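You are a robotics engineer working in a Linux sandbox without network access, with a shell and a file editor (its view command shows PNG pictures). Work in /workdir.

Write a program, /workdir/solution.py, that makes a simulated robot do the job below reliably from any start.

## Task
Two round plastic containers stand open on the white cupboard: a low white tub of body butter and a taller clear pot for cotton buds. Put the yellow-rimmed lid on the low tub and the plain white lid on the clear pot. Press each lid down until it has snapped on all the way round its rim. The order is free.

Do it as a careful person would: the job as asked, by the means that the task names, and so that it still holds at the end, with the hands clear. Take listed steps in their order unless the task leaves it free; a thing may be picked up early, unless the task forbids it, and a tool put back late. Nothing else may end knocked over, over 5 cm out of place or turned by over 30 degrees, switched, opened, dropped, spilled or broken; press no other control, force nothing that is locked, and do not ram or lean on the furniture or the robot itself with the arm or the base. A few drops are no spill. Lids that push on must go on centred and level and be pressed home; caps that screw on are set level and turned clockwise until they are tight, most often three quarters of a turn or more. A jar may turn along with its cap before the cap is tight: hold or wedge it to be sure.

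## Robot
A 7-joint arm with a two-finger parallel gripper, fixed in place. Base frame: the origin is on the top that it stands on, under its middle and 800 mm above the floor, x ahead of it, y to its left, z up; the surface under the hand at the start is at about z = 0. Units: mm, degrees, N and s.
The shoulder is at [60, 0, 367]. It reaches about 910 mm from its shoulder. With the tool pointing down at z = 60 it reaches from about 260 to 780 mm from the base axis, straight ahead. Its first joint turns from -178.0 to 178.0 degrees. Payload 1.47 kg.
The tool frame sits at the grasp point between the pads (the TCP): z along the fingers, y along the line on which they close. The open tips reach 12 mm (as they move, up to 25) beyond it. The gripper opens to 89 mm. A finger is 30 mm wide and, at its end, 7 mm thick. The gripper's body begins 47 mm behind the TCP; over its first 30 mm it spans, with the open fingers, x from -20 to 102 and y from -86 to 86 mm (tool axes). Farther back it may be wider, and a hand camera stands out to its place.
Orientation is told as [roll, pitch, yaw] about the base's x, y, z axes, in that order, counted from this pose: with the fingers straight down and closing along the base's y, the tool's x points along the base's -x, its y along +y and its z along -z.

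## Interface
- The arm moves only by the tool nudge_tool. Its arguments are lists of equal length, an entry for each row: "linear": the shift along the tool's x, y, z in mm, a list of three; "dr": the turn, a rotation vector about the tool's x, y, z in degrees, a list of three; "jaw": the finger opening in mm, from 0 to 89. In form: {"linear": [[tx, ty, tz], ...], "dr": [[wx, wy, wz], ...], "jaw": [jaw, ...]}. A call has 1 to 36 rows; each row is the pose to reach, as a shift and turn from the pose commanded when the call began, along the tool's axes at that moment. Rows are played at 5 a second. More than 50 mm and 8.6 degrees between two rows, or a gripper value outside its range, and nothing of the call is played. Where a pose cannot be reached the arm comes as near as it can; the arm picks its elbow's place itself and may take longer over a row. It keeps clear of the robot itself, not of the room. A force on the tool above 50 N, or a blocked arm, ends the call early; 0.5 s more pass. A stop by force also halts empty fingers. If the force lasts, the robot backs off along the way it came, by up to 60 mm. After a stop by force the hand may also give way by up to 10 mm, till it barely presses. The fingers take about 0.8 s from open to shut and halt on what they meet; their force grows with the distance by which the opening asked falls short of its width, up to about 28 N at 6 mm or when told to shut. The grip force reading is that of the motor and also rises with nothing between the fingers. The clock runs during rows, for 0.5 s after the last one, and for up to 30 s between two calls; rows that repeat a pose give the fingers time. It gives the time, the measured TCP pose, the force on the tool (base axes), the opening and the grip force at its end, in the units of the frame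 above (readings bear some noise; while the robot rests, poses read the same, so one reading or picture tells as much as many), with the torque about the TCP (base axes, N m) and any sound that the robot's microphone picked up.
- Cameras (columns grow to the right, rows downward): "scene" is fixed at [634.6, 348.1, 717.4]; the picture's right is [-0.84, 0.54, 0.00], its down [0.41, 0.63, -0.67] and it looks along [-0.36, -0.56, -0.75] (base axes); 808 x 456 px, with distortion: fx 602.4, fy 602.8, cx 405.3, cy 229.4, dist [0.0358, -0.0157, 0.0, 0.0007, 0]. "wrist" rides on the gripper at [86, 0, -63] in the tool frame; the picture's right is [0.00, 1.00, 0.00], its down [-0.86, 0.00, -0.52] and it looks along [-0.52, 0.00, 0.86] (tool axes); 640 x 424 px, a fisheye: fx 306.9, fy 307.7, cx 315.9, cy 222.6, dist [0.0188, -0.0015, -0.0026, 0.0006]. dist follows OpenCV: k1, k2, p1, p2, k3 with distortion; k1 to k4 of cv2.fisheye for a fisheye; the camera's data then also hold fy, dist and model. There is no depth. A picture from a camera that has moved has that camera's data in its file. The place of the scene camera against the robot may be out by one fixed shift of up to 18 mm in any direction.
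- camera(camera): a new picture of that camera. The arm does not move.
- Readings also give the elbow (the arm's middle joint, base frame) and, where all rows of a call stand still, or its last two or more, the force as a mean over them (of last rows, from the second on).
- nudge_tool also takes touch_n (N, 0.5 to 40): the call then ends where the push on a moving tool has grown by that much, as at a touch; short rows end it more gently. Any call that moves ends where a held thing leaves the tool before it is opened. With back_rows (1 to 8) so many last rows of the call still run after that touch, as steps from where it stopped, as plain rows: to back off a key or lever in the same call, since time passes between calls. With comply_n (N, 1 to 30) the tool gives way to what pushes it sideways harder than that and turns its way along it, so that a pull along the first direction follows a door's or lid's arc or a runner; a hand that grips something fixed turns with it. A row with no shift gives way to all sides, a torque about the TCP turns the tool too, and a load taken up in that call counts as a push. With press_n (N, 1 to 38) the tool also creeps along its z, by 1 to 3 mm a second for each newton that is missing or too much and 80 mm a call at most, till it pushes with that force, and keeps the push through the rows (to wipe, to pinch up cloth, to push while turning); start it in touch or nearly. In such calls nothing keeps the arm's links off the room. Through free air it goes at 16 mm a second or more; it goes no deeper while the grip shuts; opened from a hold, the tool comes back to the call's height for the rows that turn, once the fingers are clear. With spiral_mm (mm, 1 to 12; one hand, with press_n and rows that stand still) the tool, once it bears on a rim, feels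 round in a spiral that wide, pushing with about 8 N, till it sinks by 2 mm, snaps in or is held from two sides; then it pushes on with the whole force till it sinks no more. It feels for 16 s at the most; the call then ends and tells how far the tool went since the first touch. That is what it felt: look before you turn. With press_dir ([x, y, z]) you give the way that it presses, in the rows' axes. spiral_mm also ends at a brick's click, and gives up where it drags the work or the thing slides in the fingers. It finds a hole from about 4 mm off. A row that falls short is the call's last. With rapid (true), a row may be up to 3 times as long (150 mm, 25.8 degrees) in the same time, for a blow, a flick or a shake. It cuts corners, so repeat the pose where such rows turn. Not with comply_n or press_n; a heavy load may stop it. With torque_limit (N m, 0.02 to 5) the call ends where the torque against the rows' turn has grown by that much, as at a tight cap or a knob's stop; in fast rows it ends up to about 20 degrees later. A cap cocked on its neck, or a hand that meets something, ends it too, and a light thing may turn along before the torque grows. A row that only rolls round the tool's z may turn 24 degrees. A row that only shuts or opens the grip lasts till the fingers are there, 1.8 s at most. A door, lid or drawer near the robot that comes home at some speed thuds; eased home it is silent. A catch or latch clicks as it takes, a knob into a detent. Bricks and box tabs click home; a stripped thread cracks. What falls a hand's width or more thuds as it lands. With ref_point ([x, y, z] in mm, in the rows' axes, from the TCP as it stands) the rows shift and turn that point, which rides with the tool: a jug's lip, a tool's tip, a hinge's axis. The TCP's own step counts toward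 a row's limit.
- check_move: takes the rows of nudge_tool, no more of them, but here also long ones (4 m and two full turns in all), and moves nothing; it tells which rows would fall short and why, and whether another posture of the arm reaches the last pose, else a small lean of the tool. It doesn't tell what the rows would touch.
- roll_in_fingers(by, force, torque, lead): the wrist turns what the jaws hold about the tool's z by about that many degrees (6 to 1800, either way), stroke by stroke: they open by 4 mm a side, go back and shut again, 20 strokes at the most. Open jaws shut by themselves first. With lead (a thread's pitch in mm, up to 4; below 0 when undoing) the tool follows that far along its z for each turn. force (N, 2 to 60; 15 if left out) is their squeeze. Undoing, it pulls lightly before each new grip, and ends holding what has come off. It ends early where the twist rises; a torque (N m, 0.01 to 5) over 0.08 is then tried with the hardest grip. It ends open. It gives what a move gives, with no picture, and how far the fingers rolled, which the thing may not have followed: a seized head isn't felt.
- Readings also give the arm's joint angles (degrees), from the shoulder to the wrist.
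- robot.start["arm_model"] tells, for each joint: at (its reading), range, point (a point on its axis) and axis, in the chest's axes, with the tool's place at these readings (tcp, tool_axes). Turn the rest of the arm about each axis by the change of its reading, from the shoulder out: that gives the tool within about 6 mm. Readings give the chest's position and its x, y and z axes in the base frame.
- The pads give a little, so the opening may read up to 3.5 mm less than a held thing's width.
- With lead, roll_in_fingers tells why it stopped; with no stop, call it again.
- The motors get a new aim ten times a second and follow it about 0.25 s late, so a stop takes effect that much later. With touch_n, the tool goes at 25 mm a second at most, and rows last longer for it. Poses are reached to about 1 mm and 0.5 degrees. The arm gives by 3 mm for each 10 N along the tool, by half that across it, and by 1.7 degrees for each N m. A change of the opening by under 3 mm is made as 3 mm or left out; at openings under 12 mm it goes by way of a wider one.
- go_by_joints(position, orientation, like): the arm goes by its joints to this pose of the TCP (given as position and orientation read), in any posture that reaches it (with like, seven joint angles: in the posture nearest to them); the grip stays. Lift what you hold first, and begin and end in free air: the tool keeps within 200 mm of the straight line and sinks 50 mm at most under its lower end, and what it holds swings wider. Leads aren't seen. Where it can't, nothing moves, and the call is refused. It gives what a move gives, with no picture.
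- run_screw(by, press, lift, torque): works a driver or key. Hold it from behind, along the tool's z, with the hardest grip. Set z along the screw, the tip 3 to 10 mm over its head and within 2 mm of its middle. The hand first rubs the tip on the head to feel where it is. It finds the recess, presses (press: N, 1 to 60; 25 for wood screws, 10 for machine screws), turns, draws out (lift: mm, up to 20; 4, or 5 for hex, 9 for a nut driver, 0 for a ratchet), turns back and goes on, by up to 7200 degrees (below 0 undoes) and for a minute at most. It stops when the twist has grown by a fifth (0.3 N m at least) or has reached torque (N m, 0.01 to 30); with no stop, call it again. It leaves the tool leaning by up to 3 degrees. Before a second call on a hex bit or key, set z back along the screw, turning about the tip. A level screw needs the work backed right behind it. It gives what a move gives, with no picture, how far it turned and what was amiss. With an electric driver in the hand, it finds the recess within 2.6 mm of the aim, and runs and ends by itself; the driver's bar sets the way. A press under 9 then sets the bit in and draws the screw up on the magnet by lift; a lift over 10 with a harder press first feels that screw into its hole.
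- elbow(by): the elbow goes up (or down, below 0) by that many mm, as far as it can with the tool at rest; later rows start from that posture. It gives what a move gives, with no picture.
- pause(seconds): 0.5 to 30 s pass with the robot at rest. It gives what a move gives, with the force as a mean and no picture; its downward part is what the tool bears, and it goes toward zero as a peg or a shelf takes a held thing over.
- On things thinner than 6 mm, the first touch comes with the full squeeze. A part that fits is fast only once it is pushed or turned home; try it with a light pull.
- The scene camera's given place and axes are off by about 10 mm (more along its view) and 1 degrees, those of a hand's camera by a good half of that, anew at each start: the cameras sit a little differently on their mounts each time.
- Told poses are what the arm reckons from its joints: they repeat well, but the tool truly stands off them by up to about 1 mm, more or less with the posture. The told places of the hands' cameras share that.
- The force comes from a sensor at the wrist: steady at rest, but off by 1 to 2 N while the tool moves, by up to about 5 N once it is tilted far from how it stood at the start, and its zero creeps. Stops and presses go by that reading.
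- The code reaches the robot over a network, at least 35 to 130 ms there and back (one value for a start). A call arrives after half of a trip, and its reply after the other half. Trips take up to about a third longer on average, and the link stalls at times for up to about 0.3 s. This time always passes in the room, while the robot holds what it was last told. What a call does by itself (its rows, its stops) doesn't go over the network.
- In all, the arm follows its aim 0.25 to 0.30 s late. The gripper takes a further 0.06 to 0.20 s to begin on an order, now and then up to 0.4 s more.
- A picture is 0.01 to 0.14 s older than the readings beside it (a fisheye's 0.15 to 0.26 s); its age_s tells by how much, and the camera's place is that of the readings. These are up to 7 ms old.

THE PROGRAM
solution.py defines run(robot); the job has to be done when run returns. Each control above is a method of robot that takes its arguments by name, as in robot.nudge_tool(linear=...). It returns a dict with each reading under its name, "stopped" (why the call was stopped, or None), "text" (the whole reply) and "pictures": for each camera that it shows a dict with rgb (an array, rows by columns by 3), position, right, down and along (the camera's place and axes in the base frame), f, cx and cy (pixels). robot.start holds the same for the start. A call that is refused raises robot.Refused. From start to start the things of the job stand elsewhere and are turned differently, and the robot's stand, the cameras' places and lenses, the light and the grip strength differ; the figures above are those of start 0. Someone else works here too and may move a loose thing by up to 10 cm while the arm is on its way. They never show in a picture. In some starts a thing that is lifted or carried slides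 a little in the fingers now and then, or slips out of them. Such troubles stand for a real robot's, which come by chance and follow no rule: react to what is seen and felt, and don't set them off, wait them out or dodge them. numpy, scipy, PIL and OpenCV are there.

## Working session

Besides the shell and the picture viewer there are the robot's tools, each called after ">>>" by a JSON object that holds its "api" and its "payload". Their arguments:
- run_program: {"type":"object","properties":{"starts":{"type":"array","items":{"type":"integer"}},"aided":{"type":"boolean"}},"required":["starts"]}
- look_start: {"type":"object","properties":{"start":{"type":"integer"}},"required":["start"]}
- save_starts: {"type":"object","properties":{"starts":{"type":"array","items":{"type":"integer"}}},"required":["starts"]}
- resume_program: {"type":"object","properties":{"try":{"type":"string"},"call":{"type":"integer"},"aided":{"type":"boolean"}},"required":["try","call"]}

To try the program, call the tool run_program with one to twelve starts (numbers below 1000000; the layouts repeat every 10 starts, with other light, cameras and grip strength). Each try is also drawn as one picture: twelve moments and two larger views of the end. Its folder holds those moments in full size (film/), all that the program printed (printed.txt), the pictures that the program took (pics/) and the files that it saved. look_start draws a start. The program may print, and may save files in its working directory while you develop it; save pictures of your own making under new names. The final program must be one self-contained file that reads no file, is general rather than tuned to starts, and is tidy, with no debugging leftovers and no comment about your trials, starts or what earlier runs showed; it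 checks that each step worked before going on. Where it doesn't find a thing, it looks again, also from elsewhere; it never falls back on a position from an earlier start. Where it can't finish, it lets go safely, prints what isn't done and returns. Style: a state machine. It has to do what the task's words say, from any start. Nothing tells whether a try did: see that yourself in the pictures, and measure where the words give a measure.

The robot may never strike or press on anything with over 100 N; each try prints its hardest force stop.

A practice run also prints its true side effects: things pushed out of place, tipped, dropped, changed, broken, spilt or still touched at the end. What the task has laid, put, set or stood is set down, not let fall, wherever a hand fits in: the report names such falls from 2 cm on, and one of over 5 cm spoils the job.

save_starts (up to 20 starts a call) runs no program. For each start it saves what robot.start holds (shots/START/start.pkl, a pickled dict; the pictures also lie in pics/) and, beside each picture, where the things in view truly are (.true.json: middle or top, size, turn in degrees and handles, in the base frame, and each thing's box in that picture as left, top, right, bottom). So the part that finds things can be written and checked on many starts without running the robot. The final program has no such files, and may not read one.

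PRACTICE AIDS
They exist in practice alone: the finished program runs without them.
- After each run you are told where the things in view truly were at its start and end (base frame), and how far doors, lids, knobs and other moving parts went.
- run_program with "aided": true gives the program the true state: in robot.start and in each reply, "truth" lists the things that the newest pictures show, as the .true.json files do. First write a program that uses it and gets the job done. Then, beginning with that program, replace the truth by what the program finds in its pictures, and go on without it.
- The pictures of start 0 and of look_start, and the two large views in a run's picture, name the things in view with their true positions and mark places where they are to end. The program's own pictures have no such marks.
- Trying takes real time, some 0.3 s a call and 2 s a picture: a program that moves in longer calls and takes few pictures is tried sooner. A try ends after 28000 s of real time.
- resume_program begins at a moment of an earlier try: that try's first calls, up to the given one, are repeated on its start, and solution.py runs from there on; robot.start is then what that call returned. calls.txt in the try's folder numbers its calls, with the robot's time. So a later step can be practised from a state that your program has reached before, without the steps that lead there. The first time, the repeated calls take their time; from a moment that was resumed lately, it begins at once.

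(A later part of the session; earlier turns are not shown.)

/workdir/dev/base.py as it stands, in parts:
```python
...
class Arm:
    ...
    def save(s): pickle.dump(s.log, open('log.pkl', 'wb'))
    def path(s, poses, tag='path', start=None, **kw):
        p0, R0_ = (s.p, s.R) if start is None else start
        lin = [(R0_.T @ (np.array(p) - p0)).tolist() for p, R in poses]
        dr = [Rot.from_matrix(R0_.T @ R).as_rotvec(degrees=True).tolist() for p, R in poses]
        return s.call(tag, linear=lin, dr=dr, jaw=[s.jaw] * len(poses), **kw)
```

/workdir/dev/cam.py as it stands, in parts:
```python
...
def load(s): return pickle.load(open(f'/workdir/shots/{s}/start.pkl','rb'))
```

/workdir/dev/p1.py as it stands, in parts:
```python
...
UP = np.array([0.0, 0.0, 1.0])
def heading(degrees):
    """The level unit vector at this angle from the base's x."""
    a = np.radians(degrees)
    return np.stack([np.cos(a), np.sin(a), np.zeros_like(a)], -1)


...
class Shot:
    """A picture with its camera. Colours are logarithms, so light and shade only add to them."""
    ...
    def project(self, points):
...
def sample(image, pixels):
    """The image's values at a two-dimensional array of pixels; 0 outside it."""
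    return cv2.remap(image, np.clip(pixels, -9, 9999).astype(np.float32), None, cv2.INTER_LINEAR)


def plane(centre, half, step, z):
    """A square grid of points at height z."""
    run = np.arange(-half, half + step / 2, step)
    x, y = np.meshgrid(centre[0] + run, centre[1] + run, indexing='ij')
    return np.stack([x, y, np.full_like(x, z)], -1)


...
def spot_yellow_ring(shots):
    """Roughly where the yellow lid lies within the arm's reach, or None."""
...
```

View /tmp/a.png

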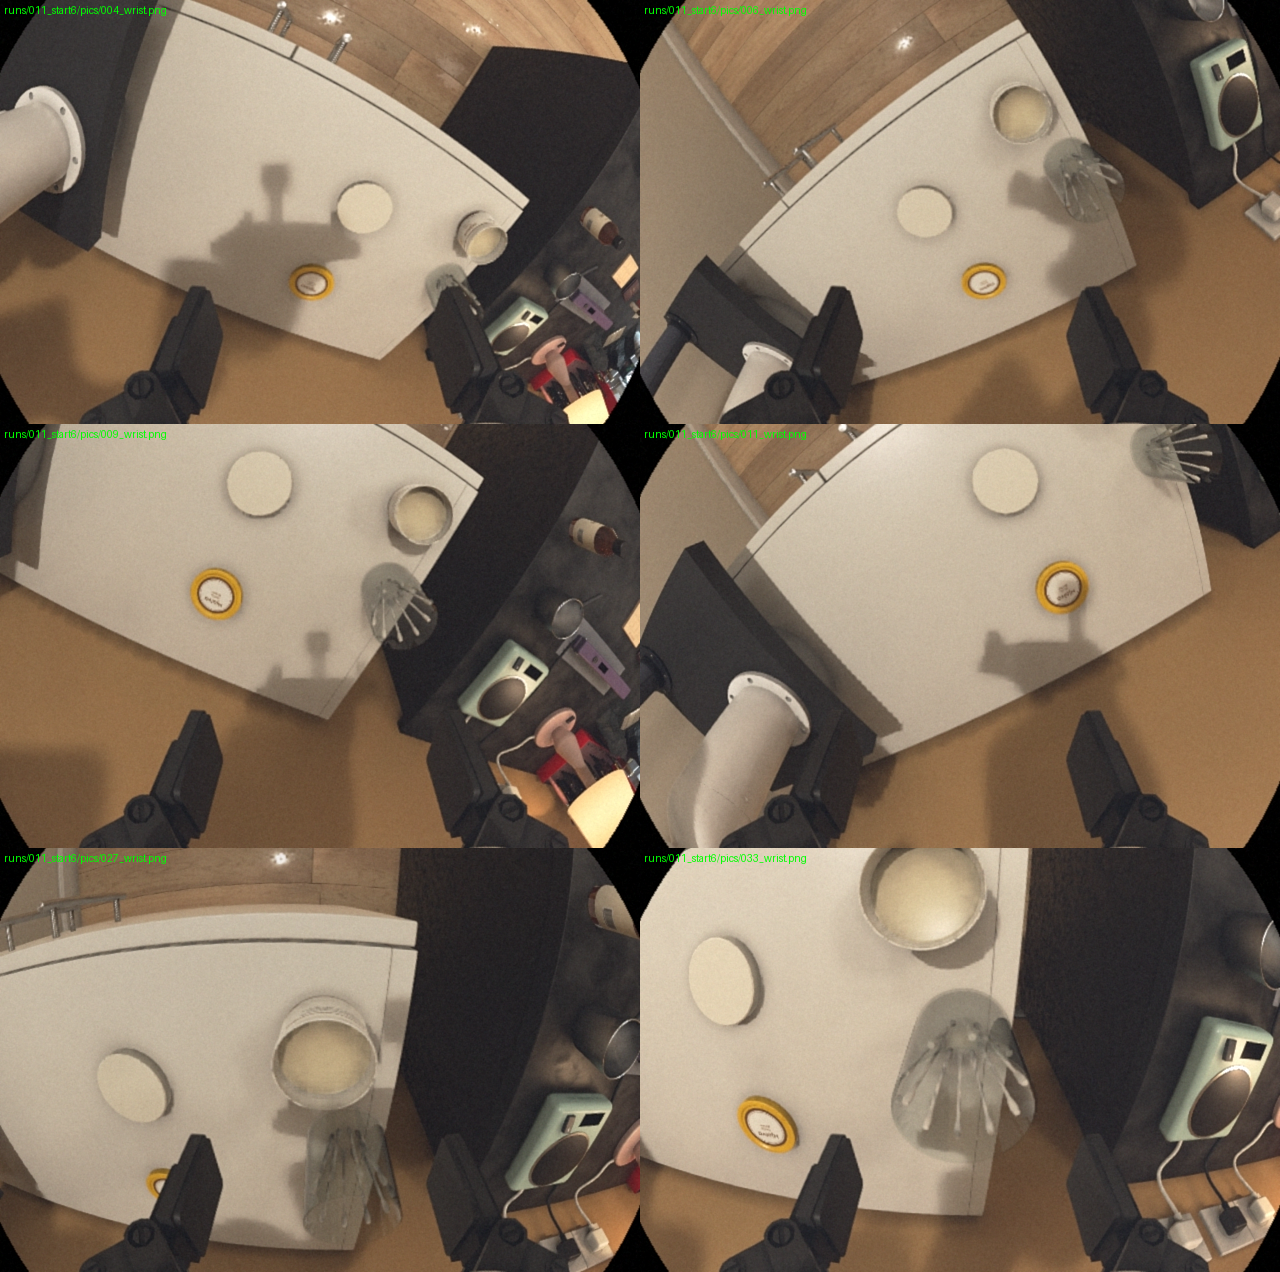

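>>> {"api": "run_program", "payload": {"starts": [10,1,32,13,24,15,17,38,19], "aided": true}}

```text
start 10: the program ran to its end; ended at 34 s after 29 calls; force stops 0; side effects: none; picture: runs/012_start10/film.png
truly, at the start (base frame, mm): body butter jar middle [288.0, -161.0, 25.0], turned 89.0 degrees; cotton bud pot middle [579.0, -121.0, 46.0], turned -78.0 degrees; cotton bud pot cap middle [400.0, 0.0, 6.0], turned 180.0 degrees; cotton bud middle [574.0, -99.0, 40.0], turned -168.0 degrees; cotton bud middle [562.0, -106.0, 40.0], turned -132.0 degrees; cotton bud middle [588.0, -100.0, 40.0], turned 156.0 degrees; hair oil bottle cap middle [850.0, 200.0, 52.0], turned 180.0 degrees; cotton bud middle [556.0, -119.0, 40.0], turned -96.0 degrees; cotton bud middle [599.0, -110.0, 40.0], turned 120.0 degrees
truly, at the end (base frame, mm): body butter jar middle [288.0, -161.0, 25.0], turned 89.0 degrees; cotton bud pot middle [579.0, -121.0, 46.0], turned -78.0 degrees; cotton bud middle [574.0, -99.0, 40.0], turned -168.0 degrees; cotton bud middle [588.0, -100.0, 40.0], turned 156.0 degrees; cotton bud middle [562.0, -106.0, 40.0], turned -132.0 degrees; cotton bud middle [599.0, -110.0, 40.0], turned 120.0 degrees; cotton bud middle [556.0, -119.0, 40.0], turned -96.0 degrees; cotton bud middle [602.0, -124.0, 40.0], turned 84.0 degrees; cotton bud middle [559.0, -133.0, 40.0], turned -60.0 degrees; cotton bud middle [596.0, -136.0, 40.0], turned 48.0 degrees; cotton bud middle [570.0, -142.0, 40.0], turned -24.0 degrees; cotton bud middle [584.0, -144.0, 40.0], turned 12.0 degrees; lid middle [400.0, -150.0, 5.0], turned 180.0 degrees; cotton bud pot cap middle [400.0, 0.0, 6.0], turned 180.0 degrees; oil warmer switch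 middle [874.0, -48.0, -10.0], turned to -12.0 degrees (shut -12.0, open 12.0); oil warmer plug middle [900.0, -288.0, 65.0], turned 180.0 degrees
truly, parts that move: oil warmer switch turns from -12 (shut) to 12 (open) degrees: -12 at the start, -12 to -12 on the way, -12 at the end
wall (np.float64(352.21047592163086), np.float64(88.5), np.float64(116.0), (np.float64(158.8862422928214), np.float64(168.0), np.float64(204.0))) -261.475763373
wall (np.float64(366.31113560994464), np.float64(91.0), np.float64(124.0), (np.float64(133.71839221318564), np.float64(156.0), np.float64(220.0))) -286.95720301
wall (np.float64(384.7190942764282), np.float64(91.0), np.float64(124.0), (np.float64(118.69541418552399), np.float64(156.0), np.float64(220.0))) -286.957203019

start 1: the program ran to its end; ended at 32 s after 29 calls; force stops 0; side effects: none; picture: runs/012_start1/film.png
truly, at the start (base frame, mm): body butter jar middle [643.0, -125.0, 25.0], turned -161.0 degrees; cotton bud pot middle [554.0, -22.0, 46.0], turned -167.0 degrees
truly, at the end (base frame, mm): body butter jar middle [643.0, -125.0, 25.0], turned -161.0 degrees; cotton bud pot middle [554.0, -22.0, 46.0], turned -167.0 degrees; cotton bud middle [532.0, -27.0, 40.0], turned -77.0 degrees; cotton bud middle [533.0, -13.0, 40.0], turned -113.0 degrees; cotton bud middle [539.0, -39.0, 40.0], turned -41.0 degrees; cotton bud middle [542.0, -3.0, 40.0], turned -149.0 degrees; cotton bud middle [552.0, -45.0, 40.0], turned -5.0 degrees; cotton bud middle [556.0, 1.0, 40.0], turned 175.0 degrees; cotton bud middle [566.0, -42.0, 40.0], turned 31.0 degrees; cotton bud middle [569.0, -5.0, 40.0], turned 139.0 degrees; cotton bud middle [575.0, -31.0, 40.0], turned 67.0 degrees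; cotton bud middle [576.0, -17.0, 40.0], turned 103.0 degrees; cotton bud pot cap middle [450.0, 0.0, 6.0], turned 180.0 degrees; lid middle [450.0, -150.0, 5.0], turned 180.0 degrees; oil warmer switch middle [924.0, -48.0, -10.0], turned to -12.0 degrees (shut -12.0, open 12.0); warming cup middle [947.0, 86.0, -20.0], turned 60.0 degrees
truly, parts that move: oil warmer switch turns from -12 (shut) to 12 (open) degrees: -12 at the start, -12 to -12 on the way, -12 at the end
wall (np.float64(389.2199516296387), np.float64(89.5), np.float64(132.0), (np.float64(117.5), np.float64(180.0), np.float64(148.0))) -288.04951364500243 [3.2, 7
wall (np.float64(408.0368054707845), np.float64(89.0), np.float64(132.0), (np.float64(105.25562286376953), np.float64(156.0), np.float64(240.0))) -284.087143515
wall (np.float64(423.6173963546753), np.float64(89.5), np.float64(132.0), (np.float64(96.50566107034683), np.float64(156.0), np.float64(240.0))) -288.0495136450

start 32: the program ran to its end; ended at 36 s after 29 calls; force stops 0; side effects: none; picture: runs/012_start32/film.png
truly, at the start (base frame, mm): body butter jar middle [525.0, -106.0, 25.0], turned -108.0 degrees; cotton bud pot middle [545.0, -7.0, 46.0], turned -81.0 degrees; cotton bud middle [525.0, -18.0, 40.0], turned -63.0 degrees; cotton bud middle [522.0, -4.0, 40.0], turned -99.0 degrees; cotton bud middle [535.0, -28.0, 40.0], turned -27.0 degrees; cotton bud middle [529.0, 9.0, 40.0], turned -135.0 degrees; cotton bud middle [549.0, -30.0, 40.0], turned 9.0 degrees; cotton bud middle [541.0, 15.0, 40.0], turned -171.0 degrees; cotton bud middle [561.0, -23.0, 40.0], turned 45.0 degrees; cotton bud middle [555.0, 13.0, 40.0], turned 153.0 degrees; cotton bud middle [568.0, -11.0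, 40.0], turned 81.0 degrees; cotton bud middle [565.0, 3.0, 40.0], turned 117.0 degrees; cotton bud pot cap middle [400.0, 0.0, 6.0], turned 180.0 degrees; lid middle [400.0, -150.0, 5.0], turned 180.0 degrees
truly, at the end (base frame, mm): body butter jar middle [525.0, -106.0, 25.0], turned -108.0 degrees; cotton bud pot middle [545.0, -7.0, 46.0], turned -81.0 degrees; cotton bud middle [568.0, -11.0, 40.0], turned 81.0 degrees; cotton bud middle [565.0, 3.0, 40.0], turned 117.0 degrees; cotton bud middle [561.0, -23.0, 40.0], turned 45.0 degrees; cotton bud middle [555.0, 13.0, 40.0], turned 153.0 degrees; cotton bud middle [549.0, -30.0, 40.0], turned 9.0 degrees; cotton bud middle [541.0, 15.0, 40.0], turned -171.0 degrees; cotton bud middle [535.0, -28.0, 40.0], turned -27.0 degrees; cotton bud middle [529.0, 9.0, 40.0], turned -135.0 degrees; cotton bud middle [525.0, -18.0, 40.0], turned -63.0 degrees; cotton bud middle [522.0, -4.0, 40.0], turned -99.0 degrees; cotton bud pot cap middle [400.0, 0.0, 6.0], turned 180.0 degrees; lid middle [400.0, -150.0, 5.0], turned 180.0 degrees; oil warmer switch middle [874.0, -48.0, -10.0], turned to -12.0 degrees (shut -12.0, open 12.0); warming cup middle [897.0, 86.0, -20.0], turned 60.0 degrees
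truly, parts that move: oil warmer switch turns from -12 (shut) to 12 (open) degrees: -12 at the start, -12 to -12 on the way, -12 at the end
wall (np.float64(345.52527618408203), np.float64(89.0), np.float64(148.0), (np.float64(150.36037302017212), np.float64(168.0), np.float64(188.0))) -280.43923774
wall (np.float64(384.4581553141276), np.float64(89.0), np.float64(148.0), (np.float64(129.56392335891724), np.float64(159.0), np.float64(208.0))) -280.439237740
wall (np.float64(400.2009029388428), np.float64(89.5), np.float64(148.0), (np.float64(115.21345901489258), np.float64(159.0), np.float64(208.0))) -284.224805893

start 13: the program ran to its end; ended at 35 s after 29 calls; force stops 0; side effects: none; picture: runs/012_start13/film.png
truly, at the start (base frame, mm): body butter jar middle [361.0, -88.0, 25.0], turned -107.0 degrees; cotton bud pot middle [602.0, -115.0, 46.0], turned 93.0 degrees; lid middle [450.0, -150.0, 5.0], turned 180.0 degrees; cotton bud pot cap middle [450.0, 0.0, 6.0], turned 180.0 degrees
truly, at the end (base frame, mm): body butter jar middle [361.0, -88.0, 25.0], turned -107.0 degrees; cotton bud pot middle [602.0, -115.0, 46.0], turned 93.0 degrees; cotton bud middle [580.0, -109.0, 40.0], turned -105.0 degrees; cotton bud middle [581.0, -124.0, 40.0], turned -69.0 degrees; cotton bud middle [588.0, -98.0, 40.0], turned -141.0 degrees; cotton bud middle [590.0, -134.0, 40.0], turned -33.0 degrees; cotton bud middle [601.0, -92.0, 40.0], turned -177.0 degrees; cotton bud middle [603.0, -138.0, 40.0], turned 3.0 degrees; cotton bud middle [614.0, -96.0, 40.0], turned 147.0 degrees; cotton bud middle [616.0, -133.0, 40.0], turned 39.0 degrees; cotton bud middle [623.0, -107.0, 40.0], turned 111.0 degrees; cotton bud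 middle [624.0, -121.0, 40.0], turned 75.0 degrees; lid middle [450.0, -150.0, 5.0], turned 180.0 degrees; cotton bud pot cap middle [450.0, 0.0, 6.0], turned 180.0 degrees; oil warmer switch middle [924.0, -48.0, -10.0], turned to -12.0 degrees (shut -12.0, open 12.0); oil warmer plug middle [950.0, -288.0, 65.0], turned 180.0 degrees
truly, parts that move: oil warmer switch turns from -12 (shut) to 12 (open) degrees: -12 at the start, -12 to -12 on the way, -12 at the end
wall (np.float64(408.2418403625488), np.float64(90.5), np.float64(116.0), (np.float64(142.27641677856445), np.float64(183.0), np.float64(156.0))) -275.624298765
wall (np.float64(411.1972351074219), np.float64(90.5), np.float64(116.0), (np.float64(121.81682618459065), np.float64(159.0), np.float64(256.0))) -275.624298765
wall (np.float64(422.72113704681396), np.float64(90.5), np.float64(116.0), (np.float64(108.68434339761734), np.float64(138.0), np.float64(236.0))) -275.62429876

start 24: the program ran to its end; ended at 36 s after 29 calls; force stops 0; side effects: none; picture: runs/012_start24/film.png
truly, at the start (base frame, mm): body butter jar middle [583.0, -44.0, 25.0], turned 146.0 degrees; cotton bud pot middle [345.0, -5.0, 46.0], turned 50.0 degrees; cotton bud pot cap middle [450.0, 0.0, 6.0], turned -180.0 degrees; lid middle [450.0, -150.0, 5.0], turned -180.0 degrees; cotton bud middle [366.0, -14.0, 40.0], turned 68.0 degrees; cotton bud middle [367.0, 0.0, 40.0], turned 104.0 degrees; cotton bud middle [357.0, -24.0, 40.0], turned 32.0 degrees; oil warmer switch middle [924.0, -48.0, -10.0], turned to -12.0 degrees (shut -12.0, open 12.0); cotton bud middle [360.0, 12.0, 40.0], turned 140.0 degrees; cotton bud middle [343.0, -28.0, 40.0], turned -4.0 degrees; cotton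 bud middle [347.0, 18.0, 40.0], turned 176.0 degrees; cotton bud middle [330.0, -22.0, 40.0], turned -40.0 degrees; cotton bud middle [333.0, 14.0, 40.0], turned -148.0 degrees; hair oil bottle cap middle [900.0, 200.0, 52.0], turned -180.0 degrees; cotton bud middle [323.0, -10.0, 40.0], turned -76.0 degrees; cotton bud middle [324.0, 4.0, 40.0], turned -112.0 degrees
truly, at the end (base frame, mm): body butter jar middle [583.0, -44.0, 25.0], turned 146.0 degrees; cotton bud pot middle [345.0, -5.0, 46.0], turned 50.0 degrees; cotton bud middle [347.0, 18.0, 40.0], turned 176.0 degrees; cotton bud middle [360.0, 12.0, 40.0], turned 140.0 degrees; cotton bud middle [333.0, 14.0, 40.0], turned -148.0 degrees; cotton bud middle [367.0, 0.0, 40.0], turned 104.0 degrees; cotton bud middle [324.0, 4.0, 40.0], turned -112.0 degrees; cotton bud middle [366.0, -14.0, 40.0], turned 68.0 degrees; cotton bud middle [323.0, -10.0, 40.0], turned -76.0 degrees; cotton bud middle [357.0, -24.0, 40.0], turned 32.0 degrees; cotton bud middle [330.0, -22.0, 40.0], turned -40.0 degrees; cotton bud middle [343.0, -28.0, 40.0], turned -4.0 degrees; cotton bud pot cap middle [450.0, 0.0, 6.0], turned -180.0 degrees; lid middle [450.0, -150.0, 5.0], turned -180.0 degrees
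truly, parts that move: oil warmer switch turns from -12 (shut) to 12 (open) degrees: -12 at the start, -12 to -12 on the way, -12 at the end
wall (np.float64(366.7905054092407), np.float64(90.0), np.float64(156.0), (np.float64(135.79079127311707), np.float64(165.0), np.float64(228.0))) -299.999999999
wall (np.float64(409.9375368754069), np.float64(90.5), np.float64(152.0), (np.float64(108.72478977839152), np.float64(165.0), np.float64(228.0))) -300.078535534
wall (np.float64(414.5986566543579), np.float64(91.5), np.float64(148.0), (np.float64(97.84141457080841), np.float64(165.0), np.float64(228.0))) -304.2014666045

start 15: the program ran to its end; ended at 34 s after 29 calls; force stops 0; side effects: none; picture: runs/012_start15/film.png
truly, at the start (base frame, mm): body butter jar middle [552.0, 318.0, 25.0], turned 97.0 degrees; cotton bud pot middle [362.0, 447.0, 46.0], turned 31.0 degrees; cotton bud middle [339.0, 449.0, 40.0], turned -95.0 degrees; cotton bud middle [342.0, 435.0, 40.0], turned -59.0 degrees; cotton bud middle [345.0, 462.0, 40.0], turned -131.0 degrees; cotton bud middle [353.0, 426.0, 40.0], turned -23.0 degrees; cotton bud middle [357.0, 469.0, 40.0], turned -167.0 degrees; cotton bud middle [367.0, 425.0, 40.0], turned 13.0 degrees; cotton bud middle [371.0, 468.0, 40.0], turned 157.0 degrees; cotton bud middle [379.0, 432.0, 40.0], turned 49.0 degrees; cotton bud middle [381.0, 459.0, 40.0], turned 121.0 degrees; cotton bud middle [385.0, 445.0, 40.0], turned 85.0 degrees; cotton bud pot cap middle [318.0, 318.0, 6.0], turned -135.0 degrees
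truly, at the end (base frame, mm): body butter jar middle [552.0, 318.0, 25.0], turned 97.0 degrees; cotton bud pot middle [362.0, 447.0, 46.0], turned 31.0 degrees; cotton bud middle [339.0, 449.0, 40.0], turned -95.0 degrees; cotton bud middle [345.0, 462.0, 40.0], turned -131.0 degrees; cotton bud middle [342.0, 435.0, 40.0], turned -59.0 degrees; cotton bud middle [357.0, 469.0, 40.0], turned -167.0 degrees; cotton bud middle [353.0, 426.0, 40.0], turned -23.0 degrees; cotton bud middle [371.0, 468.0, 40.0], turned 157.0 degrees; cotton bud middle [367.0, 425.0, 40.0], turned 13.0 degrees; cotton bud middle [381.0, 459.0, 40.0], turned 121.0 degrees; cotton bud middle [379.0, 432.0, 40.0], turned 49.0 degrees; cotton bud middle [385.0, 445.0, 40.0], turned 85.0 degrees; cotton bud pot cap middle [318.0, 318.0, 6.0], turned -135.0 degrees; lid middle [424.0, 212.0, 5.0], turned -135.0 degrees; hair oil bottle middle [495.0, 778.0, 4.0], turned -135.0 degrees; oil warmer switch middle [687.0, 620.0, -10.0], turned to -12.0 degrees (shut -12.0, open 12.0)
truly, parts that move: oil warmer switch turns from -12 (shut) to 12 (open) degrees: -12 at the start, -12 to -12 on the way, -12 at the end
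wall (np.float64(347.67861557006836), np.float64(136.0), np.float64(120.0), (np.float64(142.42053270339966), np.float64(228.0), np.float64(184.0))) -286.4633041
wall (np.float64(372.6178042093913), np.float64(136.0), np.float64(120.0), (np.float64(96.29270513852437), np.float64(39.0), np.float64(-4.0))) -286.46330412986
wall (np.float64(377.6836814880371), np.float64(136.0), np.float64(120.0), (np.float64(79.34730690717697), np.float64(39.0), np.float64(-4.0))) -286.46330412986

start 17: the program ran to its end; ended at 37 s after 29 calls; force stops 0; side effects: none; picture: runs/012_start17/film.png
truly, at the start (base frame, mm): body butter jar middle [585.0, -226.0, 25.0], turned -44.0 degrees; cotton bud pot middle [612.0, 69.0, 46.0], turned 24.0 degrees; lid middle [450.0, -150.0, 5.0], turned -180.0 degrees; cotton bud pot cap middle [450.0, 0.0, 6.0], turned -180.0 degrees; cotton bud middle [601.0, 49.0, 40.0], turned -30.0 degrees; cotton bud middle [591.0, 60.0, 40.0], turned -66.0 degrees; cotton bud middle [614.0, 46.0, 40.0], turned 6.0 degrees; cotton bud middle [590.0, 74.0, 40.0], turned -102.0 degrees; cotton bud middle [627.0, 52.0, 40.0], turned 42.0 degrees; cotton bud middle [597.0, 86.0, 40.0], turned -138.0 degrees
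truly, at the end (base frame, mm): body butter jar middle [585.0, -226.0, 25.0], turned -44.0 degrees; cotton bud pot middle [612.0, 69.0, 46.0], turned 24.0 degrees; cotton bud middle [601.0, 49.0, 40.0], turned -30.0 degrees; cotton bud middle [614.0, 46.0, 40.0], turned 6.0 degrees; cotton bud middle [591.0, 60.0, 40.0], turned -66.0 degrees; cotton bud middle [627.0, 52.0, 40.0], turned 42.0 degrees; cotton bud middle [590.0, 74.0, 40.0], turned -102.0 degrees; cotton bud middle [634.0, 64.0, 40.0], turned 78.0 degrees; cotton bud middle [597.0, 86.0, 40.0], turned -138.0 degrees; cotton bud middle [633.0, 78.0, 40.0], turned 114.0 degrees; cotton bud middle [610.0, 92.0, 40.0], turned -174.0 degrees; cotton bud middle [623.0, 89.0, 40.0], turned 150.0 degrees; cotton bud pot cap middle [450.0, 0.0, 6.0], turned -180.0 degrees; lid middle [450.0, -150.0, 5.0], turned -180.0 degrees; hair oil bottle cap middle [900.0, 200.0, 52.0], turned -180.0 degrees; hair oil bottle middle [900.0, 200.0, 4.0], turned -180.0 degrees
truly, parts that move: oil warmer switch turns from -12 (shut) to 12 (open) degrees: -12 at the start, -12 to -12 on the way, -12 at the end
wall (np.float64(364.837345123291), np.float64(90.0), np.float64(152.0), (np.float64(136.61823177337646), np.float64(171.0), np.float64(252.0))) -300.0 [1.7, 6.
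wall (np.float64(390.2182658513387), np.float64(91.5), np.float64(144.0), (np.float64(108.83279514312744), np.float64(171.0), np.float64(252.0))) -303.781264731
wall (np.float64(395.73503518104553), np.float64(91.5), np.float64(144.0), (np.float64(98.45228004455566), np.float64(171.0), np.float64(248.0))) -303.781264731

start 38: the program ran to its end; ended at 37 s after 29 calls; force stops 0; side effects: none; picture: runs/012_start38/film.png
truly, at the start (base frame, mm): body butter jar middle [579.0, -166.0, 25.0], turned 102.0 degrees; cotton bud pot middle [496.0, 62.0, 46.0], turned -95.0 degrees; cotton bud middle [517.0, 53.0, 40.0], turned 67.0 degrees; cotton bud middle [508.0, 42.0, 40.0], turned 31.0 degrees; cotton bud middle [518.0, 67.0, 40.0], turned 103.0 degrees; cotton bud middle [494.0, 39.0, 40.0], turned -5.0 degrees; cotton bud middle [511.0, 79.0, 40.0], turned 139.0 degrees; cotton bud middle [481.0, 45.0, 40.0], turned -41.0 degrees; cotton bud middle [498.0, 85.0, 40.0], turned 175.0 degrees; cotton bud middle [474.0, 57.0, 40.0], turned -77.0 degrees; cotton bud middle [484.0, 82.0, 40.0], turned -149.0 degrees; cotton bud middle [475.0, 71.0, 40.0], turned -113.0 degrees; oil warmer switch middle [874.0, -48.0, -10.0], turned to -12.0 degrees (shut -12.0, open 12.0); cotton bud pot cap middle [400.0, 0.0, 6.0], turned -180.0 degrees; oil warmer plug middle [900.0, -288.0, 65.0], turned -180.0 degrees; lid middle [400.0, -150.0, 5.0], turned -180.0 degrees
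truly, at the end (base frame, mm): body butter jar middle [579.0, -166.0, 25.0], turned 102.0 degrees; cotton bud pot middle [496.0, 62.0, 46.0], turned -95.0 degrees; cotton bud middle [474.0, 57.0, 40.0], turned -77.0 degrees; cotton bud middle [475.0, 71.0, 40.0], turned -113.0 degrees; cotton bud middle [481.0, 45.0, 40.0], turned -41.0 degrees; cotton bud middle [484.0, 82.0, 40.0], turned -149.0 degrees; cotton bud middle [494.0, 39.0, 40.0], turned -5.0 degrees; cotton bud middle [498.0, 85.0, 40.0], turned 175.0 degrees; cotton bud middle [508.0, 42.0, 40.0], turned 31.0 degrees; cotton bud middle [511.0, 79.0, 40.0], turned 139.0 degrees; cotton bud middle [517.0, 53.0, 40.0], turned 67.0 degrees; cotton bud middle [518.0, 67.0, 40.0], turned 103.0 degrees; cotton bud pot cap middle [400.0, 0.0, 6.0], turned -180.0 degrees; lid middle [400.0, -150.0, 5.0], turned -180.0 degrees; hair oil bottle cap middle [850.0, 200.0, 52.0], turned -180.0 degrees; hair oil bottle middle [850.0, 200.0, 4.0], turned -180.0 degrees
truly, parts that move: oil warmer switch turns from -12 (shut) to 12 (open) degrees: -12 at the start, -12 to -12 on the way, -12 at the end
wall (np.float64(355.9553756713867), np.float64(90.5), np.float64(120.0), (np.float64(134.71755504608154), np.float64(177.0), np.float64(224.0))) -287.449463439
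wall (np.float64(379.47638448079425), np.float64(90.5), np.float64(120.0), (np.float64(97.13806009292603), np.float64(174.0), np.float64(240.0))) -287.449463439
wall (np.float64(385.60757398605347), np.float64(90.5), np.float64(120.0), (np.float64(90.04422396421432), np.float64(150.0), np.float64(256.0))) -287.449463439

start 19: the program ran to its end; ended at 37 s after 29 calls; force stops 0; side effects: none; picture: runs/012_start19/film.png
truly, at the start (base frame, mm): body butter jar middle [548.0, -118.0, 25.0], turned 174.0 degrees; cotton bud pot middle [507.0, 31.0, 46.0], turned 85.0 degrees; lid middle [400.0, -150.0, 5.0], turned 180.0 degrees; cotton bud pot cap middle [400.0, 0.0, 6.0], turned 180.0 degrees; cotton bud middle [492.0, 14.0, 40.0], turned -41.0 degrees; cotton bud middle [485.0, 26.0, 40.0], turned -77.0 degrees; cotton bud middle [505.0, 8.0, 40.0], turned -5.0 degrees; cotton bud middle [486.0, 40.0, 40.0], turned -113.0 degrees; cotton bud middle [519.0, 11.0, 40.0], turned 31.0 degrees; cotton bud middle [495.0, 50.0, 40.0], turned -149.0 degrees; cotton bud middle [528.0, 22.0, 40.0], turned 67.0 degrees; cotton bud middle [509.0, 54.0, 40.0], turned 175.0 degrees; cotton bud middle [529.0, 36.0, 40.0], turned 103.0 degrees; cotton bud middle [522.0, 48.0, 40.0], turned 139.0 degrees
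truly, at the end (base frame, mm): body butter jar middle [548.0, -118.0, 25.0], turned 174.0 degrees; cotton bud pot middle [507.0, 31.0, 46.0], turned 85.0 degrees; cotton bud middle [486.0, 40.0, 40.0], turned -113.0 degrees; cotton bud middle [485.0, 26.0, 40.0], turned -77.0 degrees; cotton bud middle [495.0, 50.0, 40.0], turned -149.0 degrees; cotton bud middle [492.0, 14.0, 40.0], turned -41.0 degrees; cotton bud middle [509.0, 54.0, 40.0], turned 175.0 degrees; cotton bud middle [505.0, 8.0, 40.0], turned -5.0 degrees; cotton bud middle [522.0, 48.0, 40.0], turned 139.0 degrees; cotton bud middle [519.0, 11.0, 40.0], turned 31.0 degrees; cotton bud middle [529.0, 36.0, 40.0], turned 103.0 degrees; cotton bud middle [528.0, 22.0, 40.0], turned 67.0 degrees; cotton bud pot cap middle [400.0, 0.0, 6.0], turned 180.0 degrees; lid middle [400.0, -150.0, 5.0], turned 180.0 degrees; oil warmer switch middle [874.0, -48.0, -10.0], turned to -12.0 degrees (shut -12.0, open 12.0); hair oil bottle middle [850.0, 200.0, 4.0], turned 180.0 degrees
truly, parts that move: oil warmer switch turns from -12 (shut) to 12 (open) degrees: -12 at the start, -12 to -12 on the way, -12 at the end
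wall (np.float64(405.1533794403076), np.float64(90.0), np.float64(164.0), (np.float64(156.55141758918762), np.float64(168.0), np.float64(216.0))) -304.0 [4.3, 3
wall (np.float64(420.98937098185223), np.float64(90.5), np.float64(160.0), (np.float64(131.73014863332114), np.float64(171.0), np.float64(212.0))) -303.79943870
wall (np.float64(429.45148277282715), np.float64(90.5), np.float64(160.0), (np.float64(118.47453427314758), np.float64(171.0), np.float64(212.0))) -303.79943870
```

```bash
cd /workdir; cat > dev/p2.py <<'E'
from p1 import *
from dataclasses import dataclass, field
TOOL_DOWN = np.diag([-1.0, 1.0, -1.0])


def turned(rotvec):
    return Rotation.from_rotvec(rotvec, degrees=True).as_matrix()


@dataclass
class Thing:
    name: str
    radius: float
    height: float
    rings: tuple          # (radius, height) of circles that show from above
    side: tuple           # radius, lowest and highest point of the outer wall
    centre: np.ndarray = None
    tilt: np.ndarray = field(default_factory=lambda: np.zeros(3))

    def outline(self, eye):
        """Points on the edges seen from `eye`, and the edges' directions, in the thing's own axes."""
        eye = turned(self.tilt).T @ (eye - self.centre)
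        angles = np.arange(0.0, 360.0, 5.0)
        out, along = heading(angles), heading(angles + 90)
        parts = [(out * r + z * UP, along) for r, z in self.rings]
        r, low, high = self.side
        near = out @ eye > r
        parts.append((out[near] * r + low * UP, along[near]))
        parts.append((out[~near] * r + high * UP, along[~near]))
        if math.hypot(*eye[:2]) > r and high - low > 20:
            spread = math.degrees(math.acos(r / math.hypot(*eye[:2])))
            heights = np.arange(low + 3, high - 2, 3.0)[:, None] * UP
            for angle in math.degrees(math.atan2(eye[1], eye[0])) + np.array([-spread, spread]):
                parts.append((heading(angle) * r + heights, np.tile(UP, (len(heights), 1))))
        self.part = np.concatenate([np.full(len(p[0]), i) for i, p in enumerate(parts)])
        return np.concatenate([p[0] for p in parts]), np.concatenate([p[1] for p in parts])

    def placed(self, points):
        return self.centre + points @ turned(self.tilt).T

    def hull(self, margin=0.0):
        ring = heading(np.arange(0.0, 360.0, 15.0)) * (self.radius + margin)
        return self.placed(np.concatenate([ring - margin * UP, ring + (self.height + margin) * UP]))


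def hide(shot, points, margin=4):
    hull = cv2.convexHull(np.round(shot.project(points)).astype(np.int32))
    cv2.fillConvexPoly(shot.clear, hull, 0.0)
    cv2.polylines(shot.clear, [hull], True, 0.0, 2 * margin)


def tip_reach(opening):
    return np.interp(opening, [30, 60, 74, 82, 89], [24.8, 21.3, 17.6, 15.3, 12.2])


def finger_points(opening, side):
    y, z = opening / 2, tip_reach(opening)
    return np.array([(x, side * b, c) for x in (-15, 15) for b, c in ((y, z), (y + 8, z), (y, z - 45), (y + 16, z - 25), (y + 30, z - 55))])


def edges_near(shot, thing, reach):
    """For the thing's outline: its points, and the pixel, normal and strength of the nearest edge."""
    points, along = thing.outline(shot.origin)
    pixels = shot.project(thing.placed(points))
    normal = (shot.project(thing.placed(points + 0.1 * along)) - pixels) @ [[0, 1], [-1, 0]]
    normal /= np.linalg.norm(normal, axis=1, keepdims=True)
    run = np.arange(-reach - 1.0, reach + 1.1, 0.5)
    lines = pixels[:, None] + run[:, None] * normal[:, None]
    sideways = normal[:, None] @ [[0, 1], [-1, 0]]
    slope = 0.0
    for image in (shot.light, shot.warmth):
        profile = sum(sample(image, lines + k * sideways) for k in (-1.5, 0, 1.5)) / 3
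        slope = slope + (profile[:, 2:] - profile[:, :-2]) ** 2
    slope, run = np.sqrt(slope), run[1:-1]
    left, middle, right = slope[:, :-2], slope[:, 1:-1], slope[:, 2:]
    peaks = middle * (middle >= left) * (middle > right)
    best = np.argmax(np.sqrt(peaks) * np.exp(-0.5 * (run[1:-1] / reach) ** 2), axis=1)
    a, b, c, strength = (v[np.arange(len(best)), best] for v in (left, middle, right, peaks))
    offset = run[1:-1][best] + 0.25 * (a - c) / np.minimum(a - 2 * b + c, -1e-9) * (strength > 0)
    seen = sample(shot.clear, lines[:, [0, len(run) // 2, -1]]).min(1) > 0.99
    weight = strength**2 / (strength**2 + G0**2)
    thing.dbg = (offset, seen, weight)
    return points[seen], (pixels + offset[:, None] * normal)[seen], normal[seen], weight[seen], offset[seen]

G0 = 0.02


def fit(shots, things, apply, spread, reaches=(6, 3, 2, 1.5)):
    """Sets, by `apply`, the changes (each about `spread` at most) that lay outlines on edges."""
    change = np.zeros(len(spread))
    for reach in reaches:
        apply(change)
        matches = [(shot, thing, edges_near(shot, thing, reach)) for shot in shots for thing in things]

        def misfit(trial):
            apply(trial)
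            parts = [((shot.project(thing.placed(points)) - pixels) * normal).sum(1) * weight
                     for shot, thing, (points, pixels, normal, weight, _) in matches]
            return np.concatenate(parts + [trial / spread * 0.3])

        change = least_squares(misfit, change, loss='cauchy', f_scale=reach / 4, max_nfev=8).x
    apply(change)
    return change


def support(shots, thing):
    """The share of the outline in view that lies on an edge, and how many points are in view."""
    found = [edges_near(shot, thing, 2.5) for shot in shots]
    hits = np.concatenate([weight * (np.abs(offset) < 1.2) for *_, weight, offset in found])
    return (hits.mean() if len(hits) else 0.0), len(hits)


def locate(shots, thing, reaches=(6, 3, 2, 1.5)):
    start = thing.centre.copy()

    def apply(change):
        thing.centre = start + [*change, 0.0]

    fit(shots, [thing], apply, np.full(2, 10.0), reaches)


def calibrate(shots, things, mount_error, reaches=(8, 5, 3, 2, 1.5)):
    starts, mount = [t.centre.copy() for t in things], mount_error.copy()

    def apply(change):
        mount_error[:] = mount + change[:6]
        for thing, start, shift in zip(things, starts, change[6:].reshape(-1, 2)):
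            thing.centre = start + [*shift, 0.0]

    fit(shots, things, apply, np.array([4.0] * 3 + [0.6] * 3 + [10.0] * 2 * len(things)), reaches)


def ring_score(shots, centre, half, step, radius, z, slack):
    grid = plane(centre, half, step, z)
    run = np.arange(-round(radius / step) - 4, round(radius / step) + 5) * step
    offset = run[:, None] + 1j * run
    ring = np.exp(-0.5 * ((np.abs(offset) - radius) / slack) ** 2)
    ring /= ring.sum()
    total, views = 0.0, 0.0
    for shot in shots:
        pixels = shot.project(grid)
        seen = cv2.erode((sample(shot.clear, pixels) > 0.99).astype(np.float32), np.ones((3, 3), np.uint8))
        direction, power = 0.0, 0.0
        for image in (shot.light, shot.warmth):
            dx, dy = np.gradient(sample(image, pixels))
            direction, power = direction + (dx + 1j * dy) ** 2, power + dx**2 + dy**2
        edge = seen * direction / (power + 0.025**2)
        total = total + fftconvolve(edge, ring * np.exp(-2j * np.angle(offset)), 'same').real
        views = views + fftconvolve(seen, ring, 'same')
    return total / np.maximum(views, 0.5 * len(shots))


def make():
    return {'lid': Thing('lid', 36, 10, ((24.3, 10), (21.5, 10)), (36, 0, 8.5)),
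            'cotton bud pot cap': Thing('cap', 37, 12, ((36, 12),), (36.8, 0, 11)),
            'body butter jar': Thing('tub', 32, 49, ((31, 49),), (32, 0, 49)),
            'cotton bud pot': Thing('pot', 35.5, 91, (), (35.5, 0, 91))}
E
cat > dev/ld.py <<'E'
import sys,pickle,glob,time; sys.path.insert(0,'/workdir/dev')
from p2 import *
np.set_printoptions(precision=2,suppress=True,linewidth=170)
def shots_of(run):
    log=pickle.load(open(run+'/log.pkl','rb')); out=[]; me=np.zeros(6); tr={}
    for i,(name,kw,r,who) in enumerate(log):
        for t in r.get('truth') or []:
            if isinstance(t,dict): tr[t['name']]=t
        if name=='camera' and 'wrist' in r['pictures']:
            s=Shot(r['pictures']['wrist'],me); s.i=i; s.truth=dict(tr); s.tcp=np.array(last['position']); s.width=last['width']
            s.tool=Rotation.from_euler('xyz',last['orientation'],degrees=True).as_matrix()@TOOL_DOWN
            for side in (-1,1): hide(s,s.tcp+finger_points(s.width,side)@s.tool.T,12)
            out.append(s)
        elif 'position' in r: last=r
    return out,me
RUNS=sorted(glob.glob('/workdir/runs/01[12]_*'))
E
cat > /tmp/t.py <<'E'
import sys; sys.path.insert(0,'/workdir/dev')
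from ld import *
from PIL import Image
ims=[]
for run in RUNS:
    sh,me=shots_of(run); T=make(); t0=time.time(); line=run[-7:]+' '; row=[]
    c=np.array(sh[0].truth['lid']['centre'])*[1,1,0]; c=c+heading(np.float64(135 if run[-1]=='5' else 90))*80
    for name,t in T.items():
        S=ring_score(sh[:4],c,330,2.0,t.radius-0.5,t.height,2.0)
        if t.height>20: S=S+ring_score(sh[:4],c,330,2.0,t.radius,0,2.0)
        g=plane(c,330,2.0,0); tc=np.array(sh[3].truth[name]['centre']); d=np.linalg.norm(g[...,:2]-tc[:2],axis=-1)
        o=np.where(d>20,S,-1); k=np.unravel_index(o.argmax(),o.shape)
        who=min(T,key=lambda n:np.linalg.norm(g[k][:2]-sh[3].truth[n]['centre'][:2])); dd=np.linalg.norm(g[k][:2]-sh[3].truth[who]['centre'][:2])
        line+=f"| {t.name} {S[d<12].max():.2f} vs {o.max():.2f} ({T[who].name} {dd:.0f}) "
        row.append(cv2.applyColorMap(np.clip(S*255/0.7,0,255).astype(np.uint8),cv2.COLORMAP_TURBO)[...,::-1])
    print(line,'%.1fs'%(time.time()-t0)); ims.append(np.hstack(row))
Image.fromarray(np.vstack(ims[:3])).save('/tmp/a.png')
E
python /tmp/t.py
```

```text
_start6 | lid 0.78 vs 0.52 (cap 7) | cap 0.52 vs 0.71 (lid 7) | tub 0.87 vs 0.76 (lid 4) | pot 0.53 vs 0.79 (lid 9)  0.5s
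_start1 | lid 0.93 vs 0.59 (cap 4) | cap 0.66 vs 0.91 (lid 2) | tub 0.79 vs 0.85 (lid 2) | pot 0.65 vs 0.90 (lid 8)  0.5s
start10 | lid 0.74 vs 0.50 (cap 9) | cap 0.51 vs 0.68 (lid 11) | tub 0.59 vs 0.81 (lid 10) | pot 0.56 vs 0.78 (lid 10)  0.4s
start13 | lid 0.80 vs 0.58 (cap 2) | cap 0.56 vs 0.71 (lid 8) | tub 0.69 vs 0.82 (lid 8) | pot 0.52 vs 0.90 (lid 0)  0.4s
start15 | lid 0.88 vs 0.62 (cap 5) | cap 0.63 vs 0.83 (lid 9) | tub 0.67 vs 0.89 (lid 9) | pot 0.77 vs 0.83 (lid 4)  0.5s
start17 | lid 0.89 vs 0.49 (cap 4) | cap 0.58 vs 0.90 (lid 3) | tub 0.76 vs 0.86 (lid 2) | pot 0.49 vs 0.88 (lid 10)  0.4s
start19 | lid 0.88 vs 0.60 (lid 20) | cap 0.51 vs 0.88 (lid 8) | tub 0.63 vs 0.77 (lid 4) | pot 0.55 vs 0.86 (lid 14)  0.4s
start24 | lid 0.86 vs 0.51 (cap 8) | cap 0.58 vs 0.84 (lid 7) | tub 0.78 vs 0.78 (lid 10) | pot 0.55 vs 0.83 (lid 10)  0.4s
start32 | lid 0.84 vs 0.55 (cap 6) | cap 0.57 vs 0.81 (lid 4) | tub 0.66 vs 0.83 (lid 4) | pot 0.66 vs 0.87 (lid 9)  0.4s
start38 | lid 0.86 vs 0.51 (cap 4) | cap 0.56 vs 0.83 (lid 6) | tub 0.71 vs 0.90 (lid 8) | pot 0.76 vs 0.82 (lid 3)  0.4s
```

```bash
cd /workdir; cat > /tmp/t.py <<'E'
import sys; sys.path.insert(0,'/workdir/dev')
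from ld import *
from PIL import Image
allres={}
ims=[]
for run in RUNS:
    sh,me=shots_of(run); T=make(); t0=time.time()
    for n,t in T.items(): t.centre=np.array(sh[3].truth[n]['centre'])*[1.,1,0]+[3,-3,0]
    L=T['lid']; L.centre=spot_yellow_ring(sh[:4])[0]*[1,1,0]
    calibrate(sh[:4],[L],me,(12,8,5,3,2)); m1=me.copy()
    for t in T.values(): locate(sh[:4],t)
    calibrate(sh[:4],list(T.values()),me,(3,2,1.5)); m2=me.copy()
    e=[t.centre[:2]-sh[3].truth[n]['centre'][:2] for n,t in T.items()]
    t1=time.time()-t0
    calibrate(sh,list(T.values()),me,(3,2,1.5))
    e2=[t.centre[:2]-sh[3].truth[n]['centre'][:2] for n,t in T.items()]
    print(run[-7:],m1,m2,me,'%.1fs'%t1); print('    ',np.round(np.ravel(e),1),np.round(np.ravel(e2),1),np.array([support(sh[:4],t)[0] for t in T.values()]))
    if len(ims)<2:
        row=[]
        for s,t in zip(sh[5::2],T.values()):
            p,_=t.outline(s.origin); px=s.project(t.placed(p)); c=px.mean(0).astype(int); x0,y0=max(c[0]-85,0),max(c[1]-100,0)
            im=cv2.resize(s.lens['rgb'][y0:y0+200,x0:x0+170],None,fx=2.3,fy=2.3,interpolation=cv2.INTER_CUBIC)
            for q in px: cv2.circle(im,tuple(np.round((q-[x0,y0]+.5)*2.3-.5).astype(int)),0,(255,0,0),1)
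            row.append(im)
        ims.append(np.hstack(row))
Image.fromarray(np.vstack(ims)).save('/tmp/a.png')
E
python /tmp/t.py
```

```text
_start6 [ -3.56   7.59 -16.26   0.81  -0.41   0.02] [ -0.04   1.87 -10.29   0.47  -0.86  -0.17] [-1.61 -1.54 -9.7   0.08 -0.63 -0.06] 0.8s
     [-1.2  1.5 -0.1 -0.7  1.6 -1.8  0.3 -1.9] [-0.5  2.1  0.2 -0.3  1.5 -1.2  0.5 -1. ] [0.57 0.87 0.63 0.65]
_start1 [-14.09   5.49  -5.29   0.94   1.81  -0.2 ] [-0.36 -3.46 -0.19  0.13 -0.   -0.61] [-0.19 -4.38  0.56  0.09 -0.08 -0.57] 0.8s
     [ 2.   1.2  0.4 -0.   2.1 -1.5  0.6 -0.1] [ 1.6  2.3  0.7  0.2  1.8 -0.6  1.  -0.2] [0.57 0.85 0.71 0.8 ]
start10 [ -5.92   6.59 -13.36   0.15   1.93   0.25] [ 3.38 -1.36 -8.47 -0.56  0.82  0.04] [ 2.95 -1.02 -7.86 -0.49  0.81  0.1 ] 0.9s
     [ 1.4 -0.9 -0.  -1.4 -0.8 -2.5  1.4 -2.7] [ 0.9 -0.2 -0.2 -1.3 -0.6 -1.8 -0.3 -1.9] [0.56 0.86 0.72 0.62]
start13 [  5.76   7.09 -16.67   0.05  -0.64  -0.19] [ -1.56   2.05 -10.57  -0.26   0.19  -0.03] [-2.56  0.01 -9.84 -0.45  0.3   0.04] 0.9s
     [-0.9  1.3  0.7  0.3  0.6 -1.1  2.4 -1.2] [-0.9  2.   0.6  0.6  0.8 -0.1  1.1  0.2] [0.6  0.87 0.69 0.65]
start15 [-15.02  15.7   -4.74   1.08   1.62   0.91] [-5.32  3.71  0.18 -0.04  0.4   0.75] [-2.13  2.8   2.01 -0.04 -0.06  0.58] 0.8s
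     [ 0.4  3.  -0.1  1.1  2.4 -1.3 -0.4  0.7] [-0.4  3.6 -0.2  1.5  1.3  0.4  0.1  1.2] [0.57 0.85 0.64 0.83]
start17 [-11.74   7.41   5.65   1.35   1.49   0.05] [-1.45  1.24 10.6   0.91  0.05 -0.19] [-2.08 -0.06 10.75  0.78  0.12 -0.12] 0.8s
     [ 1.9  2.   0.6  0.5  1.  -1.2  0.5  0.1] [ 1.5  2.4  0.5  0.7  0.8 -0.7  0.9  0.5] [0.54 0.89 0.81 0.78]
start19 [-12.     4.12   0.74   1.29   1.58   0.68] [-3.53 -5.61  5.39  0.3   0.6   0.6 ] [ 1.93 -6.26  7.52  0.33 -0.21  0.19] 0.9s
     [ 2.5 -0.7  0.8 -0.3  0.1 -3.2 -0.5 -0.1] [ 2.5  0.2  0.7 -0.3  1.  -1.5  0.9 -0.1] [0.55 0.86 0.65 0.8 ]
start24 [-9.1  10.36 -3.24  1.74  1.83  0.81] [0.15 0.36 1.64 0.82 0.78 0.75] [ 3.32 -0.16  2.92  0.79  0.31  0.51] 0.9s
     [ 0.8  0.4 -0.7 -0.2 -1.1 -1.7 -1.4 -0.1] [ 0.6  1.  -1.  -0.3 -0.9 -1.1 -1.3 -0.5] [0.56 0.88 0.7  0.83]
start32 [ -7.98   7.38 -14.61   1.18   1.45  -0.11] [ 4.05 -1.95 -8.71  0.31  0.01 -0.44] [ 4.08 -2.05 -8.03  0.35 -0.01 -0.43] 0.9s
     [ 2.2  0.2  0.5  0.1  0.7 -0.8  0.7 -0. ] [ 2.3  0.6  0.6  0.1  0.6 -0.6  0.7  0.1] [0.58 0.88 0.69 0.86]
start38 [-11.25  11.26   3.96   0.57   1.45   0.57] [-2.36  0.96  8.24 -0.43  0.3   0.37] [-0.51  1.06  9.63 -0.29  0.08  0.27] 0.9s
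     [ 2.1  0.6  0.7  0.3  1.4 -2.   0.8  0.4] [ 2.3  2.1  1.   0.5  1.8 -0.5  1.5  0.1] [0.56 0.89 0.75 0.89]
```

View /tmp/a.png

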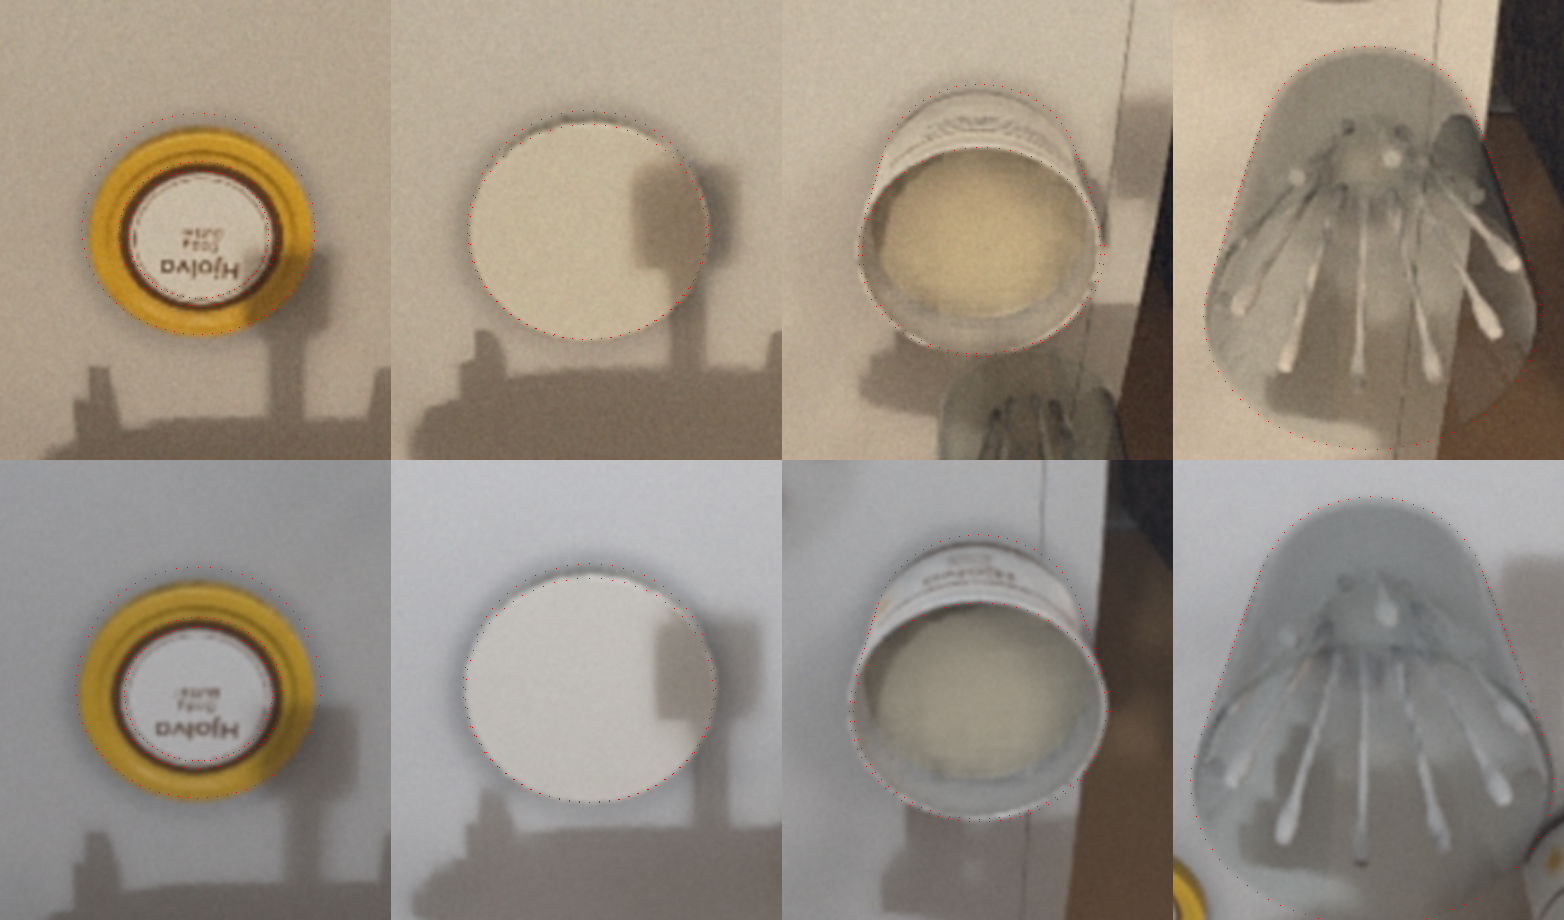

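```bash
cd /workdir; python - <<'E'
from PIL import Image
P='runs/008_start14/pics/'
a=Image.open(P+'179_wrist.png').crop((215,205,435,375)).resize((770,595),Image.BICUBIC)
b=Image.open(P+'184_wrist.png').crop((215,150,435,320)).resize((770,595),Image.BICUBIC)
c=Image.open(P+'011_wrist.png').crop((215,205,435,375)).resize((770,595),Image.BICUBIC)
d=Image.open(P+'188_wrist.png').crop((215,150,435,320)).resize((770,595),Image.BICUBIC)
M=Image.new('RGB',(1540,1190)); M.paste(a,(0,0)); M.paste(b,(770,0)); M.paste(c,(0,595)); M.paste(d,(770,595)); M.save('/tmp/a.png')
E
```

```text
(no output)
```

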